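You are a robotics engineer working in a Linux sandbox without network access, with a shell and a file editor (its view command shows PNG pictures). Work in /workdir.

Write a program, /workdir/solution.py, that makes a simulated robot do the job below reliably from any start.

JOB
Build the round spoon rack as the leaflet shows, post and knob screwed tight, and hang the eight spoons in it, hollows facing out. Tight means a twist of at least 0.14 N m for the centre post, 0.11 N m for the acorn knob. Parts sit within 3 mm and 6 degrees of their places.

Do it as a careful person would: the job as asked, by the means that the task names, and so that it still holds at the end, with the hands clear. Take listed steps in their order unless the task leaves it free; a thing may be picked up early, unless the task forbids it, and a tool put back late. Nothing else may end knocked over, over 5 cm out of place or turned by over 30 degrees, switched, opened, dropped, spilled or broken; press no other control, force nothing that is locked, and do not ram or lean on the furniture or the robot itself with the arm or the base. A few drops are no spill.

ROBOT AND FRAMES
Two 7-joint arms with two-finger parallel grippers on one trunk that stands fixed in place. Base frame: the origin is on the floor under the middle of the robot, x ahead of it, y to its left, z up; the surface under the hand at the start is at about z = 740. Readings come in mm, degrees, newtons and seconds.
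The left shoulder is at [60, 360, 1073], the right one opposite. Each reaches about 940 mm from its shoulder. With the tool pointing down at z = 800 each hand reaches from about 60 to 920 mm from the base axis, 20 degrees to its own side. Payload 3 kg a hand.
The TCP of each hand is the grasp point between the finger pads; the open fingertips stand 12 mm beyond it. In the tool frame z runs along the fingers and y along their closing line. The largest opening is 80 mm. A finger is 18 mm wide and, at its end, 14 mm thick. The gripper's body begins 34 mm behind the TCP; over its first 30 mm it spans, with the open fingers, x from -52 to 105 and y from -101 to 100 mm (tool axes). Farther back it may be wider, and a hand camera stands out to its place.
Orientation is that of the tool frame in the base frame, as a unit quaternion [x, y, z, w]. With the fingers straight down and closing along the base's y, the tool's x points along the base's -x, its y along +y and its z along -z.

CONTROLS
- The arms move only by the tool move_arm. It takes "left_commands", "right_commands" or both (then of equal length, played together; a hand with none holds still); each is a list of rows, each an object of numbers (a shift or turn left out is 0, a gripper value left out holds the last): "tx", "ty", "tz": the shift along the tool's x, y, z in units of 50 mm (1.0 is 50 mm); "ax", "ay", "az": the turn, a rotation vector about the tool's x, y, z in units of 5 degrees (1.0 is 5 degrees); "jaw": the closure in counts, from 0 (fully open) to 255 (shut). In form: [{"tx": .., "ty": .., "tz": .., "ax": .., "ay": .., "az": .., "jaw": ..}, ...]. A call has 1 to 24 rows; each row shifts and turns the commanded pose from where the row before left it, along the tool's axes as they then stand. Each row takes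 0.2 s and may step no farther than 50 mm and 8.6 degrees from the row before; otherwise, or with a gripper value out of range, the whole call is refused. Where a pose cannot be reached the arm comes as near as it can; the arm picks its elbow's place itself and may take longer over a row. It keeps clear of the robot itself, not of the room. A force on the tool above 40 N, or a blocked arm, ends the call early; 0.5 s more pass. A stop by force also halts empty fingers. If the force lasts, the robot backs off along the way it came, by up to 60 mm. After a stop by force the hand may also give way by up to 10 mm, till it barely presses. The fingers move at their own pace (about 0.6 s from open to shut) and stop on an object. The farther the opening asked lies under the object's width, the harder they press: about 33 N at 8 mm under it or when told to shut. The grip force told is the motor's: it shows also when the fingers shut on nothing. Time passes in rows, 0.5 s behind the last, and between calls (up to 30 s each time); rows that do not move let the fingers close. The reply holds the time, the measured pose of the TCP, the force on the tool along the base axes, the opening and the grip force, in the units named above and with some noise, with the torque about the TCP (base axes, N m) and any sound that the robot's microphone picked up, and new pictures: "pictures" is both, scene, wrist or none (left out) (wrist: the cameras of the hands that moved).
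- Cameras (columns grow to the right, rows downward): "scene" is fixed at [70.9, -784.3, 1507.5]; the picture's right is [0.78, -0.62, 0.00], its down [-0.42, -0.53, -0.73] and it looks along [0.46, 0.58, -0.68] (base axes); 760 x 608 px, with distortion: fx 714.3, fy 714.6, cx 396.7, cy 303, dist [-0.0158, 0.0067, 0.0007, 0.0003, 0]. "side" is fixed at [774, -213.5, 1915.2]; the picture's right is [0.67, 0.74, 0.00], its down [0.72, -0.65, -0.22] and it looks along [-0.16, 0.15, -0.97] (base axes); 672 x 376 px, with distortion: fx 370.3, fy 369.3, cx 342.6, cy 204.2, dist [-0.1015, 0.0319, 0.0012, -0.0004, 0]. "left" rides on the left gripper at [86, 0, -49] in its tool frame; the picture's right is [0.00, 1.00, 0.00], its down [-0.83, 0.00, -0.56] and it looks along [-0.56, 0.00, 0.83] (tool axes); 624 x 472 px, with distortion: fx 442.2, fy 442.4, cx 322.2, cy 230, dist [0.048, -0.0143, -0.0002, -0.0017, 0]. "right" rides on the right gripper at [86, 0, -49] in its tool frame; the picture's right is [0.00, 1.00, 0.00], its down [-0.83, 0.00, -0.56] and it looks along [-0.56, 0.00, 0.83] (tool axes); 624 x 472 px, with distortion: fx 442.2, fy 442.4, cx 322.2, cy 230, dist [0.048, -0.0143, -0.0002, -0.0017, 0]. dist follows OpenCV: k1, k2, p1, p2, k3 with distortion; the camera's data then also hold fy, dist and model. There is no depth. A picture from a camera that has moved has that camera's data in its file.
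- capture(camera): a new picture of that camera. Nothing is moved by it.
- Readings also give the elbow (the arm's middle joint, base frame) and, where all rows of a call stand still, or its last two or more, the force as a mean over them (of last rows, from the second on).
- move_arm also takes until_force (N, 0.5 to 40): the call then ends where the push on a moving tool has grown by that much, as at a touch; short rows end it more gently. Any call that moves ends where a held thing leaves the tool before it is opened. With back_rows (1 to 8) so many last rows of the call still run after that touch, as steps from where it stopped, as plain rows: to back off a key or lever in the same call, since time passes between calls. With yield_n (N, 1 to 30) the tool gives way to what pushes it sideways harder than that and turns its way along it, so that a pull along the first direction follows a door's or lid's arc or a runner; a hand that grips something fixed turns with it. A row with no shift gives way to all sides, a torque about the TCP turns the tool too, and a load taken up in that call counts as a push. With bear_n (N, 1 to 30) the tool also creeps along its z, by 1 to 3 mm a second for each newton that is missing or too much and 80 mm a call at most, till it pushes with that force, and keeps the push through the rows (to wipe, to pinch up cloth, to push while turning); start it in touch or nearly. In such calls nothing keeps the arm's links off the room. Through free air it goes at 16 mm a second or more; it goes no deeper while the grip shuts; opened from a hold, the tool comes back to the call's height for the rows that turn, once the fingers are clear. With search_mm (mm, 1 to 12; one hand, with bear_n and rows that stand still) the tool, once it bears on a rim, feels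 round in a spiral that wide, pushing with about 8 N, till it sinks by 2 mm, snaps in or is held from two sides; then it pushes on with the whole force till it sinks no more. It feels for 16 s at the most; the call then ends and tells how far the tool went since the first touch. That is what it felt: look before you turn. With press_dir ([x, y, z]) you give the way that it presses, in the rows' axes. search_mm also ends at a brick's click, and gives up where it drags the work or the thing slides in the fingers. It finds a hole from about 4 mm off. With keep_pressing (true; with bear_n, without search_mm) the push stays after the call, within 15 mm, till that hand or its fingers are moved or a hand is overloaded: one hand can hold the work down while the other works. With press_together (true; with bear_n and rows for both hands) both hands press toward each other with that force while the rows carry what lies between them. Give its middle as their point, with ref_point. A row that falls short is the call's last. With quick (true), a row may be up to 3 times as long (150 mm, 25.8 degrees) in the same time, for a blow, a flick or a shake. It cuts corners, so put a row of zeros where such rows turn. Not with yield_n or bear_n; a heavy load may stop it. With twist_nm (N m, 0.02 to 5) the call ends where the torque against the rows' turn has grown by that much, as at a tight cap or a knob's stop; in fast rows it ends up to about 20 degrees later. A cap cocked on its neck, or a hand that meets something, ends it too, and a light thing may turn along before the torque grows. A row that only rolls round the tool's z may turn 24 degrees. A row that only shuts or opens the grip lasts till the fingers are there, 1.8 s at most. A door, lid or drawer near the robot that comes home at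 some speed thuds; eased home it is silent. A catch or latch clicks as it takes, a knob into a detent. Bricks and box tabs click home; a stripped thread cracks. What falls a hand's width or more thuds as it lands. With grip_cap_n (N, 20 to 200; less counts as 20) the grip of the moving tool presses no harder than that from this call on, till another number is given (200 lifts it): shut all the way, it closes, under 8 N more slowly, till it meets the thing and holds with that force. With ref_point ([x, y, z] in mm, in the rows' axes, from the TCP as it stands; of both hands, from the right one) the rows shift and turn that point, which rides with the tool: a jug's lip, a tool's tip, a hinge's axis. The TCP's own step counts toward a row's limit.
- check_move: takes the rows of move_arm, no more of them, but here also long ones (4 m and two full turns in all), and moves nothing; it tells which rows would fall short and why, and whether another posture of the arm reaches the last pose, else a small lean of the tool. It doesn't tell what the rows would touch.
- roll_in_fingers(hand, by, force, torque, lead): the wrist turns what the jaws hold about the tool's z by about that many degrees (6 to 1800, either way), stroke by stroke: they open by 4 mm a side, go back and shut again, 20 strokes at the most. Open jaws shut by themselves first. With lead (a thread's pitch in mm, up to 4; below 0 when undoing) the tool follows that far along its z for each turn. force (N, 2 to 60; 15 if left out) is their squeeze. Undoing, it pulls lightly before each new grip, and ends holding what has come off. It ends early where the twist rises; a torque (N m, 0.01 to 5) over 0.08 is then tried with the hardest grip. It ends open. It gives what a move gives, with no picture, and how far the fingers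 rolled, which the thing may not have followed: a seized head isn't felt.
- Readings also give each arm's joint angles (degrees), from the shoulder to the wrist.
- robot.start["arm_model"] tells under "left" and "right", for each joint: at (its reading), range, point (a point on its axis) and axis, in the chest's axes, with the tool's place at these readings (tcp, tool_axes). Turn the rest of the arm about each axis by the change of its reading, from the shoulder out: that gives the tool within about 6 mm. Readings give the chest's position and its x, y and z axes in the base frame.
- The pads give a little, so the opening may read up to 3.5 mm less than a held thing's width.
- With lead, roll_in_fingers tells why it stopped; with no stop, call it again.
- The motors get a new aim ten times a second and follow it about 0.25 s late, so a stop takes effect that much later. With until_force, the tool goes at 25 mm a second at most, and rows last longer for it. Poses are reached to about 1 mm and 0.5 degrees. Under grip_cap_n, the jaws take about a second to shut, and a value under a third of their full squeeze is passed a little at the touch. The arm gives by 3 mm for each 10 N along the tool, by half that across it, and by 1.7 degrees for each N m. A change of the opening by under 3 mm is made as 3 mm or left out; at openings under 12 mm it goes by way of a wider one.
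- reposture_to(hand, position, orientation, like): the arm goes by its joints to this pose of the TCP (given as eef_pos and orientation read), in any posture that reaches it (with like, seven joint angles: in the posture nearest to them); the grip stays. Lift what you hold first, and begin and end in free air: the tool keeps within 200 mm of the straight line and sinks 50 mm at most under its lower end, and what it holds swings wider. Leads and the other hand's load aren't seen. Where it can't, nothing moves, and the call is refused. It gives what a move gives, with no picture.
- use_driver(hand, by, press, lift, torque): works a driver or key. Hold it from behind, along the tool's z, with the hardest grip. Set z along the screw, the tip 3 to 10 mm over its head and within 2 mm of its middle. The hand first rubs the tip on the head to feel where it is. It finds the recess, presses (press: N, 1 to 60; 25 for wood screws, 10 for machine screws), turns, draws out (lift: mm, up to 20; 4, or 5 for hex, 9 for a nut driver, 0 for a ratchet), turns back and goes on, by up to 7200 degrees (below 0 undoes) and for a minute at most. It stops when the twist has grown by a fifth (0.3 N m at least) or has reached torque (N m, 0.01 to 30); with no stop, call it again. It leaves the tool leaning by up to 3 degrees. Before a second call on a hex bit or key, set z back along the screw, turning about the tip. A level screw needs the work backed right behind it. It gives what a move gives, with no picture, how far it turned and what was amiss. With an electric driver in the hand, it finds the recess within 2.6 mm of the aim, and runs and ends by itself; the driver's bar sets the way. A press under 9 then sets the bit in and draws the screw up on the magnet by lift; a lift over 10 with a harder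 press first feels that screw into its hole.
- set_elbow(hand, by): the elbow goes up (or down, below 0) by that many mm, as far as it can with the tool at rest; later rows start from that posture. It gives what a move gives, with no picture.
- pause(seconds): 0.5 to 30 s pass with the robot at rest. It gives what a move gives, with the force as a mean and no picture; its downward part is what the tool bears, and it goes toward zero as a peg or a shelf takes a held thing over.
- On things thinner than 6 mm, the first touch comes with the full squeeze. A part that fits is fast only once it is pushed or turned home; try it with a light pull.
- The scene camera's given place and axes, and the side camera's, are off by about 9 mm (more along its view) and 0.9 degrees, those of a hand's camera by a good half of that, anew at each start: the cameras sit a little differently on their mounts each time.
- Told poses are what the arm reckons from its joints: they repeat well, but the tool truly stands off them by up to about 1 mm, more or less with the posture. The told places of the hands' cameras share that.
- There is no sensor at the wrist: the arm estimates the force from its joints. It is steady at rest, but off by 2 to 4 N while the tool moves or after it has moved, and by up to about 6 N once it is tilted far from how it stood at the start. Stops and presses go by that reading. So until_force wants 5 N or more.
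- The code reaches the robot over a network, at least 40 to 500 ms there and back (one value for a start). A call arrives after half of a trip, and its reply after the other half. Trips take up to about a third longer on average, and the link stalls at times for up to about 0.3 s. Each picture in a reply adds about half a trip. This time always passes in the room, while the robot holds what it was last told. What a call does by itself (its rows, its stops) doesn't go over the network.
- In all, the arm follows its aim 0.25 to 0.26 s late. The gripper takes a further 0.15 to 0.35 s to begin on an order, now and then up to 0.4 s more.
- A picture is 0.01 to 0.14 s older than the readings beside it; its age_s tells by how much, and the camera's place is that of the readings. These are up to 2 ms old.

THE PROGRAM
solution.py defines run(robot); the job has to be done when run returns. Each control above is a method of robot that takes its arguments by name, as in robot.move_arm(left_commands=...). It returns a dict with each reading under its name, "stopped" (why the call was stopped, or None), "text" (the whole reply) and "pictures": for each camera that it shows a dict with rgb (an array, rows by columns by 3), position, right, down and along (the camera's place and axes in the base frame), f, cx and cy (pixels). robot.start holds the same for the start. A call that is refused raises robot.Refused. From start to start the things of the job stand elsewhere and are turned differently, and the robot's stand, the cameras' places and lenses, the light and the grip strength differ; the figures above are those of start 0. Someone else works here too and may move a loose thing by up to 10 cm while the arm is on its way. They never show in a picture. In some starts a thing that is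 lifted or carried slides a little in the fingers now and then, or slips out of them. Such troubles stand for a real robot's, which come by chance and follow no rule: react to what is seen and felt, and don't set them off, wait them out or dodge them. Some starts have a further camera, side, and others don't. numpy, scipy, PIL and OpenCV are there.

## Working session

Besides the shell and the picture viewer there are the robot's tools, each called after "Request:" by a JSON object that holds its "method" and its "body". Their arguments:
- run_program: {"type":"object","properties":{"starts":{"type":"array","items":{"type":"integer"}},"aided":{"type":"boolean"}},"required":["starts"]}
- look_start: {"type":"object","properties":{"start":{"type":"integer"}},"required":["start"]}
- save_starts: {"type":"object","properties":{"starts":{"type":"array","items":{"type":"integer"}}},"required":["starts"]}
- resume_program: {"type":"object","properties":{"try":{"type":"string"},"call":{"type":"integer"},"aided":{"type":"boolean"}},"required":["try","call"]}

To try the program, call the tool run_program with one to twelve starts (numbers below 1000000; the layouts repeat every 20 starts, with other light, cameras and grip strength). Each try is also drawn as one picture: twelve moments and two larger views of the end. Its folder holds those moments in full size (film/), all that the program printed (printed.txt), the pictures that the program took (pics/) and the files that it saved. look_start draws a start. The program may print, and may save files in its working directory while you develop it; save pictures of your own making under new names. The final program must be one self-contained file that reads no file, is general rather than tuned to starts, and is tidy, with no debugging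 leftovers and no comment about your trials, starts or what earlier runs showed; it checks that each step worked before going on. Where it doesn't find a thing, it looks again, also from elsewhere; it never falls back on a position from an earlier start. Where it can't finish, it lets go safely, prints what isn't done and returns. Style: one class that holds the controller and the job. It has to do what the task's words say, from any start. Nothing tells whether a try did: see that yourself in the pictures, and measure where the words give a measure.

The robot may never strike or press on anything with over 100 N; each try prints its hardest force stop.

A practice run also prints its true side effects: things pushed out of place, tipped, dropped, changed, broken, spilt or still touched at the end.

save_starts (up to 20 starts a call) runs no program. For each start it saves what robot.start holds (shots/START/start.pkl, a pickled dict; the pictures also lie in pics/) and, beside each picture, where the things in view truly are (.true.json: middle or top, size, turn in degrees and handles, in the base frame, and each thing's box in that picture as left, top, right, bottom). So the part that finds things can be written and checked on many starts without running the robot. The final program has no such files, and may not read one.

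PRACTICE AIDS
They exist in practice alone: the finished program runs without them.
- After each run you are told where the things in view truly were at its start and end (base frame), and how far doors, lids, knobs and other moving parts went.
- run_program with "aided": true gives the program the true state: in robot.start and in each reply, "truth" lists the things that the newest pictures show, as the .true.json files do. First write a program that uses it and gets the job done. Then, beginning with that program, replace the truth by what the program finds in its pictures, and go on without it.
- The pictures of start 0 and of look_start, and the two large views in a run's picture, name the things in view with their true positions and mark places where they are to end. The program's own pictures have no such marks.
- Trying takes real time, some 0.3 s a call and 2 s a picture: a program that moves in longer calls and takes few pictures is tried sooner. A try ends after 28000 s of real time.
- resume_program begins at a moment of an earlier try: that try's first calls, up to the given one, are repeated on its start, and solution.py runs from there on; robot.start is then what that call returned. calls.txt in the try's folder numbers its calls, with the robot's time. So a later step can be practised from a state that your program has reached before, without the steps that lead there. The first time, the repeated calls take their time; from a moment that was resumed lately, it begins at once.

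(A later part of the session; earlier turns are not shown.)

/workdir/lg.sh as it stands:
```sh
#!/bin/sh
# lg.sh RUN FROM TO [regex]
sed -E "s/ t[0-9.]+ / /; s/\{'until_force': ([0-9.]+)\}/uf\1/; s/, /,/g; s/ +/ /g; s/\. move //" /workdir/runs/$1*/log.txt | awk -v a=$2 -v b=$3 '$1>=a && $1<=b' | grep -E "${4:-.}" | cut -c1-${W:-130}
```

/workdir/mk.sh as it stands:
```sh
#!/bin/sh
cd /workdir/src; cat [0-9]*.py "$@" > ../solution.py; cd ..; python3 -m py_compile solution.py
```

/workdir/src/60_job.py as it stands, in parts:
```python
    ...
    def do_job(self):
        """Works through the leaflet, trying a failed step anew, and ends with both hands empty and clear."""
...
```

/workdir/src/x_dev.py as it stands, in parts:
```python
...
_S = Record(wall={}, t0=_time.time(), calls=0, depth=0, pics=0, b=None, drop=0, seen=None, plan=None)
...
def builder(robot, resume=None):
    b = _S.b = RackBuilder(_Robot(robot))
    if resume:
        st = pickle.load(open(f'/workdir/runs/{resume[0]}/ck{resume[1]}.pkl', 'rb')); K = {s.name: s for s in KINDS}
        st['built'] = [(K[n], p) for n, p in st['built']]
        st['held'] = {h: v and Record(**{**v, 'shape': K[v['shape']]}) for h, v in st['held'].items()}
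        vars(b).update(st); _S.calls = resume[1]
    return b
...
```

Request:
{"method": "resume_program", "body": {"try": "048_start129", "call": 462}}

```text
start 129: the program ran to its end; ended at 949 s after 175 calls; force stops 0; side effects: none; picture: runs/050_start129/film.png
truly, at the start (base frame, mm): spoon rack foot middle [565.0, -205.0, 819.0], turned -170.0 degrees; large spoon wheel middle [570.0, -456.0, 753.0], turned -85.0 degrees; small crown wheel middle [380.0, -566.0, 751.0], turned -86.0 degrees; boxwood spindle middle [352.0, -329.0, 784.0], turned -80.0 degrees; boxwood spindle middle [359.0, -370.0, 784.0], turned -80.0 degrees; boxwood spindle middle [367.0, -412.0, 784.0], turned -80.0 degrees; boxwood spindle middle [374.0, -453.0, 784.0], turned -80.0 degrees; boxwood spindle middle [396.0, -321.0, 784.0], turned -80.0 degrees; boxwood spindle middle [403.0, -363.0, 784.0], turned -80.0 degrees; boxwood spindle middle [410.0, -404.0, 784.0], turned -80.0 degrees; boxwood spindle middle [417.0, -446.0, 784.0], turned -80.0 degrees; boxwood spoon middle [413.0, 228.0, 756.0], turned -96.0 degrees; boxwood spoon middle [407.0, 170.0, 756.0], turned -96.0 degrees; boxwood spoon middle [401.0, 112.0, 756.0], turned -96.0 degrees; boxwood spoon middle [394.0, 55.0, 756.0], turned -96.0 degrees; boxwood spoon middle [618.0, 180.0, 756.0], turned -97.0 degrees
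truly, at the end (base frame, mm): spoon rack foot middle [560.0, -203.0, 819.0], turned 72.0 degrees; large spoon wheel middle [559.0, -203.0, 878.0], turned -180.0 degrees; small crown wheel middle [559.0, -203.0, 944.0], turned -90.0 degrees; boxwood spindle middle [540.0, -250.0, 905.0], turned -99.0 degrees; boxwood spindle middle [513.0, -222.0, 905.0], turned -78.0 degrees; boxwood spindle middle [513.0, -184.0, 905.0], turned -30.0 degrees; boxwood spindle middle [540.0, -157.0, 905.0], turned -129.0 degrees; boxwood spindle middle [579.0, -157.0, 905.0], turned 98.0 degrees; boxwood spindle middle [606.0, -184.0, 905.0], turned 101.0 degrees; boxwood spindle middle [606.0, -222.0, 905.0], turned 56.0 degrees; boxwood spindle middle [579.0, -249.0, 905.0], turned 56.0 degrees; boxwood spoon middle [413.0, 228.0, 756.0], turned -96.0 degrees; boxwood spoon middle [407.0, 170.0, 756.0], turned -96.0 degrees; boxwood spoon middle [401.0, 112.0, 756.0], turned -96.0 degrees; boxwood spoon middle [394.0, 55.0, 756.0], turned -96.0 degrees; boxwood spoon middle [618.0, 180.0, 756.0], turned -97.0 degrees
Trouble: a spindle is missing from the wheel.
```

```bash
cd /workdir && for r in 121 122 123 124 125 126 127 128 129 130 138; do echo -n "$r: "; grep -E ' twist | top |> tighten|> turn_rack' runs/048_start$r/log.txt | awk '{ if ($2=="twist") printf "%.0f(%.0f) ", $3,$4; else if ($2=="top") printf "[top %s %s] ", $3,$4; else printf "%s ", $3}' | cut -c1-330; echo; done; W=110 ./lg.sh 048_start129 176 245 ' r ' | awk '{print $1,$3,$4,$5,$6}' | tr '\n' ';' | cut -c1-3000
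```

```text
121: [top 0.20 1.60] tighten 2(7) 6(13) 12(25) 15(40) 14(54) 13(67) 14(81) 15(97) [top -0.20 1.10] tighten -0(102) 3(105) 14(119) 15(134) 14(148) 15(163) 14(177) 15(192) turn_rack 15(207) 15(221) 15(236) 15(251) 15(266) 15(281) 15(296) 15(311) 15(326) 15(341) 15(356) 15(371) 

122: [top 2.10 1.60] tighten -0(-0) 11(11) 14(25) 15(40) 14(53) 14(68) 14(82) 15(97) [top -0.60 0.80] tighten 7(103) 14(117) 12(129) 16(144) 13(158) 14(171) 14(185) 16(201) turn_rack 15(217) 15(232) 15(247) 15(262) 15(276) 15(291) 15(306) 15(321) 15(335) 15(350) 15(366) 

123: [top 0.10 1.20] tighten 1(7) 14(20) 14(34) 15(50) 14(63) 14(77) 14(92) 15(107) [top -0.30 0.60] tighten 6(117) 0(117) 0(117) 7(124) 12(136) 14(150) 14(164) 15(180) 14(193) 14(207) 14(221) 16(237) turn_rack 15(251) 15(266) 15(281) 14(295) 15(310) 15(325) 15(340) 15(355) 15(369) 15(384) 15(399) 15(414) turn_rack 15(431) 15(446) 15

124: [top 1.00 1.30] tighten -0(10) 4(14) 12(27) 16(42) 13(55) 14(69) 14(84) 15(99) [top -0.20 1.00] tighten 0(101) -0(101) 0(101) 14(115) 9(124) 14(138) 14(152) 15(167) turn_rack 15(183) 15(198) 15(212) 15(227) 15(242) 15(257) 15(271) 15(286) 15(301) 15(316) 15(331) turn_rack 3(333) 14(347) 14(362) 

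125: [top 0.30 1.80] tighten -0(1) 10(10) 14(24) 15(40) 13(52) 14(67) 14(81) 16(96) [top -0.60 1.00] tighten 2(110) 16(126) 15(141) 16(157) 14(171) 14(185) 14(199) 16(215) turn_rack 15(231) 15(245) 15(260) 15(275) 15(290) 15(305) 15(319) 15(334) 15(349) 15(364) 15(379) 

126: [top -0.00 1.60] tighten 0(2) 2(4) 13(17) 15(32) 13(46) 0(46) 1(47) 15(62) [top -0.20 1.30] tighten -0(65) 0(65) -0(65) -0(65) 0(65) -0(65) 0(65) 3(69) 12(81) 15(96) 14(110) 16(126) 14(139) 14(154) 14(167) 15(183) turn_rack 3(186) 14(200) 14(214) 15(229) 15(244) 15(258) 15(273) 15(288) 15(302) 14(317) 15(332) turn_rack 15(347) 1

127: [top 0.10 1.60] tighten -0(0) 10(10) 0(10) 13(24) 3(27) 11(38) 7(45) 14(60) [top 0.10 1.30] tighten -0(69) 0(69) -0(69) 0(69) 0(69) 1(70) 1(71) 15(86) 11(98) 14(111) 15(126) 16(142) turn_rack 15(155) 15(171) 15(185) 15(200) 15(215) 15(230) 15(244) 15(259) 15(274) 15(289) turn_rack 1(288) 14(302) 15(317) 15(332) 14(346) 15(361) 

128: [top 0.20 1.50] tighten 3(12) 8(20) 14(34) 15(49) 13(62) 14(76) 14(91) 15(105) [top -0.70 0.70] tighten 3(112) 15(127) 14(142) 18(160) 15(174) 15(189) 14(203) 16(219) turn_rack 15(231) 15(246) 15(261) 15(276) 15(290) 15(305) 15(320) 15(335) 15(349) 15(364) 15(379) 

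129: [top 0.00 1.70] tighten 9(17) 8(25) 14(40) 16(55) 14(69) 14(83) 14(97) 16(113) 

130: [top -0.00 1.40] tighten 0(27) 0(28) 2(30) 15(44) 13(58) 13(71) 14(85) 15(100) [top -0.30 1.00] tighten -0(102) 7(109) 14(123) 15(139) 10(148) 11(160) 12(172) 15(187) turn_rack 13(199) 15(214) 14(228) 15(243) 14(258) 15(272) 15(287) 14(302) 15(317) 15(331) turn_rack 15(347) 14(361) 

138: [top -0.30 1.30] tighten -0(12) 7(19) 14(33) 15(48) 14(62) 14(76) 14(90) 15(105) [top -0.70 0.70] tighten 7(117) 17(135) 15(150) 15(165) 14(179) 14(193) 14(207) 15(222) turn_rack 15(237) 15(252) 15(266) 15(281) 15(296) 15(311) 15(326) 15(340) 15(355) 15(370) 

176 [563.3,-204.9,986.1] F[0.7,0.5,-0.3] Tz-0.19 w39.8;177 [563.2,-204.9,985.9] F[0.5,0.4,-0.2] Tz-0.2 w42.7;178 repo r [564.0,-205.1,990.8] F[1.3,1.2,-1.6];180 [564.3,-204.7,940.9] F[0.5,-0.4,-0.4] Tz-0.14 w42.7;181 [564.3,-205.1,941.0] F[0.5,-0.6,-0.2] Tz-0.19 w25.9;182 [564.3,-205.1,940.9] F[-1.7,-1.5,6.4] Tz-0.18 w25.9;183 [564.6,-205.1,939.5] F[-2.0,0.5,7.0] Tz-0.17 w25.9;184 [564.6,-205.1,939.6] F[0.2,1.3,0.8] Tz-0.16 w25.9;185 [564.6,-205.1,939.5] F[0.1,1.3,0.5] Tz-0.19 w39.8;186 [564.3,-204.4,939.7] F[-0.9,-0.1,-0.2] Tz-0.31 w39.8;188 [564.3,-204.4,939.7] F[-0.7,-0.1,-0.4] Tz-0.29 w39.8;189 [564.3,-204.9,939.7] F[-0.3,-2.9,-0.1] Tz-0.29 w25.9;190 [564.3,-204.9,939.7] F[-2.1,-2.8,6.0] Tz-0.29 w25.9;191 [564.6,-205.3,938.3] F[-1.0,-2.8,5.6] Tz-0.09 w25.9;192 [564.6,-205.3,938.4] F[1.0,-1.3,-0.6] Tz-0.09 w25.9;193 [564.6,-205.3,938.3] F[0.9,-0.7,-0.7] Tz-0.11 w39.8;194 [564.5,-204.5,938.2] F[0.4,-0.3,0.3] Tz-0.14 w39.8;196 [564.5,-204.6,938.2] F[0.6,-0.5,0.0] Tz-0.14 w39.8;197 [564.1,-205.3,938.1] F[0.4,-2.1,-0.7] Tz-0.23 w25.9;198 [564.1,-205.3,938.0] F[-1.5,-2.2,5.5] Tz-0.24 w25.9;199 [564.6,-205.3,936.9] F[-1.2,-2.2,6.6] Tz-0.22 w25.9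;200 [564.6,-205.3,936.9] F[0.9,-0.7,0.9] Tz-0.22 w25.9;201 [564.6,-205.3,936.9] F[0.2,0.2,0.8] Tz-0.15 w39.8;202 [564.4,-204.8,937.3] F[0.2,0.6,-1.3] Tz-0.17 w39.8;204 [564.3,-204.7,937.1] F[0.2,0.6,-1.2] Tz-0.16 w39.8;205 [564.3,-205.1,937.1] F[0.4,-0.5,-0.3] Tz-0.19 w25.9;206 [564.3,-205.1,937.0] F[-1.9,-0.7,6.2] Tz-0.19 w25.9;207 [564.5,-205.0,935.9] F[-2.4,-1.1,5.2] Tz-0.14 w25.9;208 [564.5,-205.0,935.9] F[-0.6,0.2,-0.7] Tz-0.13 w25.9;209 [564.5,-205.0,935.9] F[-0.6,0.7,-0.9] Tz-0.13 w39.8;210 [563.9,-204.5,936.1] F[0.7,1.7,0.0] Tz-0.08 w39.8;212 [563.9,-204.6,936.2] F[0.6,1.8,0.0] Tz-0.08 w39.8;213 [563.8,-204.9,935.8] F[0.9,-1.6,0.1] Tz-0.08 w25.9;214 [563.9,-205.0,935.8] F[-0.8,-1.8,3.8] Tz-0.06 w25.9;215 [564.4,-203.8,934.1] F[-1.0,-0.2,5.5] Tz-0.18 w25.9;216 [564.4,-203.9,934.1] F[1.0,3.0,0.3] Tz-0.18 w25.9;217 [564.0,-204.8,934.1] F[0.8,0.6,-0.6] Tz-0.12 w39.8;218 [563.7,-204.3,934.2] F[0.4,0.9,-0.9] Tz-0.12 w39.8;220 [563.5,-203.2,934.4] F[0.8,-0.2,-0.1] Tz-0.07 w39.8;221 [563.5,-203.5,934.4] F[0.6,-0.8,-0.3] Tz-0.11 w25.4;222 [563.5,-203.5,934.4] F[-4.1,-2.2,12.2] Tz-0.05 w25.4;223 [564.1,-203.0,933.8] F[-0.5,-0.6,10.8] Tz-0.19 w25.4;225 [563.8,-202.2,933.5] F[-1.8,-0.3,9.8] Tz-0.25 w25.4;227 [564.0,-202.8,933.7] F[-0.3,0.1,8.4] Tz-0.11 w25.4;229 [563.9,-202.9,933.7] F[1.9,0.1,-1.3] Tz-0.22 w25.4;230 [562.7,-202.7,933.7] F[0.6,-0.7,-0.7] Tz-0.12 w25.4;232 [562.7,-202.7,933.7] F[-3.2,-1.8,11.4] Tz-0.09 w25.4;233 [564.1,-202.8,933.6] F[-1.3,0.1,11.5] Tz-0.01 w25.4;235 [563.9,-202.3,933.5] F[-2.6,-1.5,11.7] Tz-0.04 w25.4;237 [564.4,-202.6,933.5] F[-0.1,-0.3,11.0] Tz0.36 w25.4;239 [564.3,-203.4,933.7] F[2.2,0.5,0.0] Tz-0.13 w25.4;240 [562.7,-202.4,933.7] F[0.5,0.2,-0.5] Tz-0.18 w25.4;242 [563.6,-202.7,933.7] F[0.0,0.3,-1.9] Tz-0.18 w42.5;243 [563.4,-203.1,994.2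] F[0.8,1.1,-1.9] Tz-0.1 w42.5;244 repo 
```

```bash
cd /workdir && cat runs/048*/log.txt | grep -o "\['.*sound.*\]" | sed -E 's/[0-9.]+//g' | sort | uniq -c; grep -h "STOP" runs/048*/log.txt | grep -v "changed by as much" | cut -c1-260; cat > src/x7.py <<'EOF'
def run(robot):
    _S.drop = 0.2; _S.rng = np.random.default_rng(int(abs(robot.start['right_eef_pos'][0]) * 10 + robot.start['pictures']['right']['rgb'].sum() % 1000))
    builder(robot).do_job()
EOF
./mk.sh x_dev.py x7.py && cp -r src old/src_051
```

```text
  86    . move l [293.0, -119.8, 787.4] F[-0.5, -0.7, -0.7] Tz-0.09 w0.0 q[29, 36, 34, 120, -24, 43, -145] t169.6  STOP stopped in row 1 (left hand): the held thing left the tool; the commanded pose is now the measured one 
 437     . repo r [380.1, -203.9, 956.4] F[0.7, 0.0, -1.3] Tz0.06 w0.0 q[18, -14, 5, 150, 8, 61, 18] t676.0  STOP stopped (right hand): the held thing left the tool; the commanded pose is now the measured one ['heard: thud']
 122       . move r [732.8, -338.4, 831.7] F[-1.6, 1.7, 1.2] Tz-0.14 w0.0 q[2, 39, 0, 98, 0, 42, 23] t233.4  STOP stopped in row 2 (right hand): the held thing left the tool; the commanded pose is now the measured one 
 566       . move r [497.4, -541.6, 794.3] F[-2.3, 0.9, 2.0] Tz-0.18 w0.0 q[-18, 20, -4, 142, 5, 18, -16] t852.7  STOP stopped in row 3 (right hand): the held thing left the tool; the commanded pose is now the measured one 
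 676     . repo r [498.0, -541.8, 829.3] F[-1.9, 0.3, -0.5] Tz-0.11 w0.0 q[-16, 15, -6, 142, 4, 23, -15] t1030.8  STOP stopped (right hand): the held thing left the tool; the commanded pose is now the measured one 
1068     . repo r [563.7, 49.6, 994.7] F[-2.1, 0.8, 2.1] Tz-0.03 w0.0 q[-4, 29, 50, 102, -28, 58, -116] t1674.6  STOP stopped (right hand): the held thing left the tool; the commanded pose is now the measured one ['heard: thud']
 314       . move r [632.0, -54.9, 933.6] F[-1.0, 0.3, 2.6] Tz0.32 w11.8 q[20, 26, 9, 104, -4, 50, -94] t524.7 {'until_force': 20} STOP stopped in row 3 (right hand): the force on the tool passed its limit at 40 N (the readings are from after the 
 586       . move r [465.1, -443.0, 793.9] F[0.1, 1.4, -0.9] Tz0.09 w22.8 q[-2, 15, -8, 152, 9, 13, -6] t1083.7  STOP stopped in row 3 (right hand): the held thing left the tool; the commanded pose is now the measured one 
```

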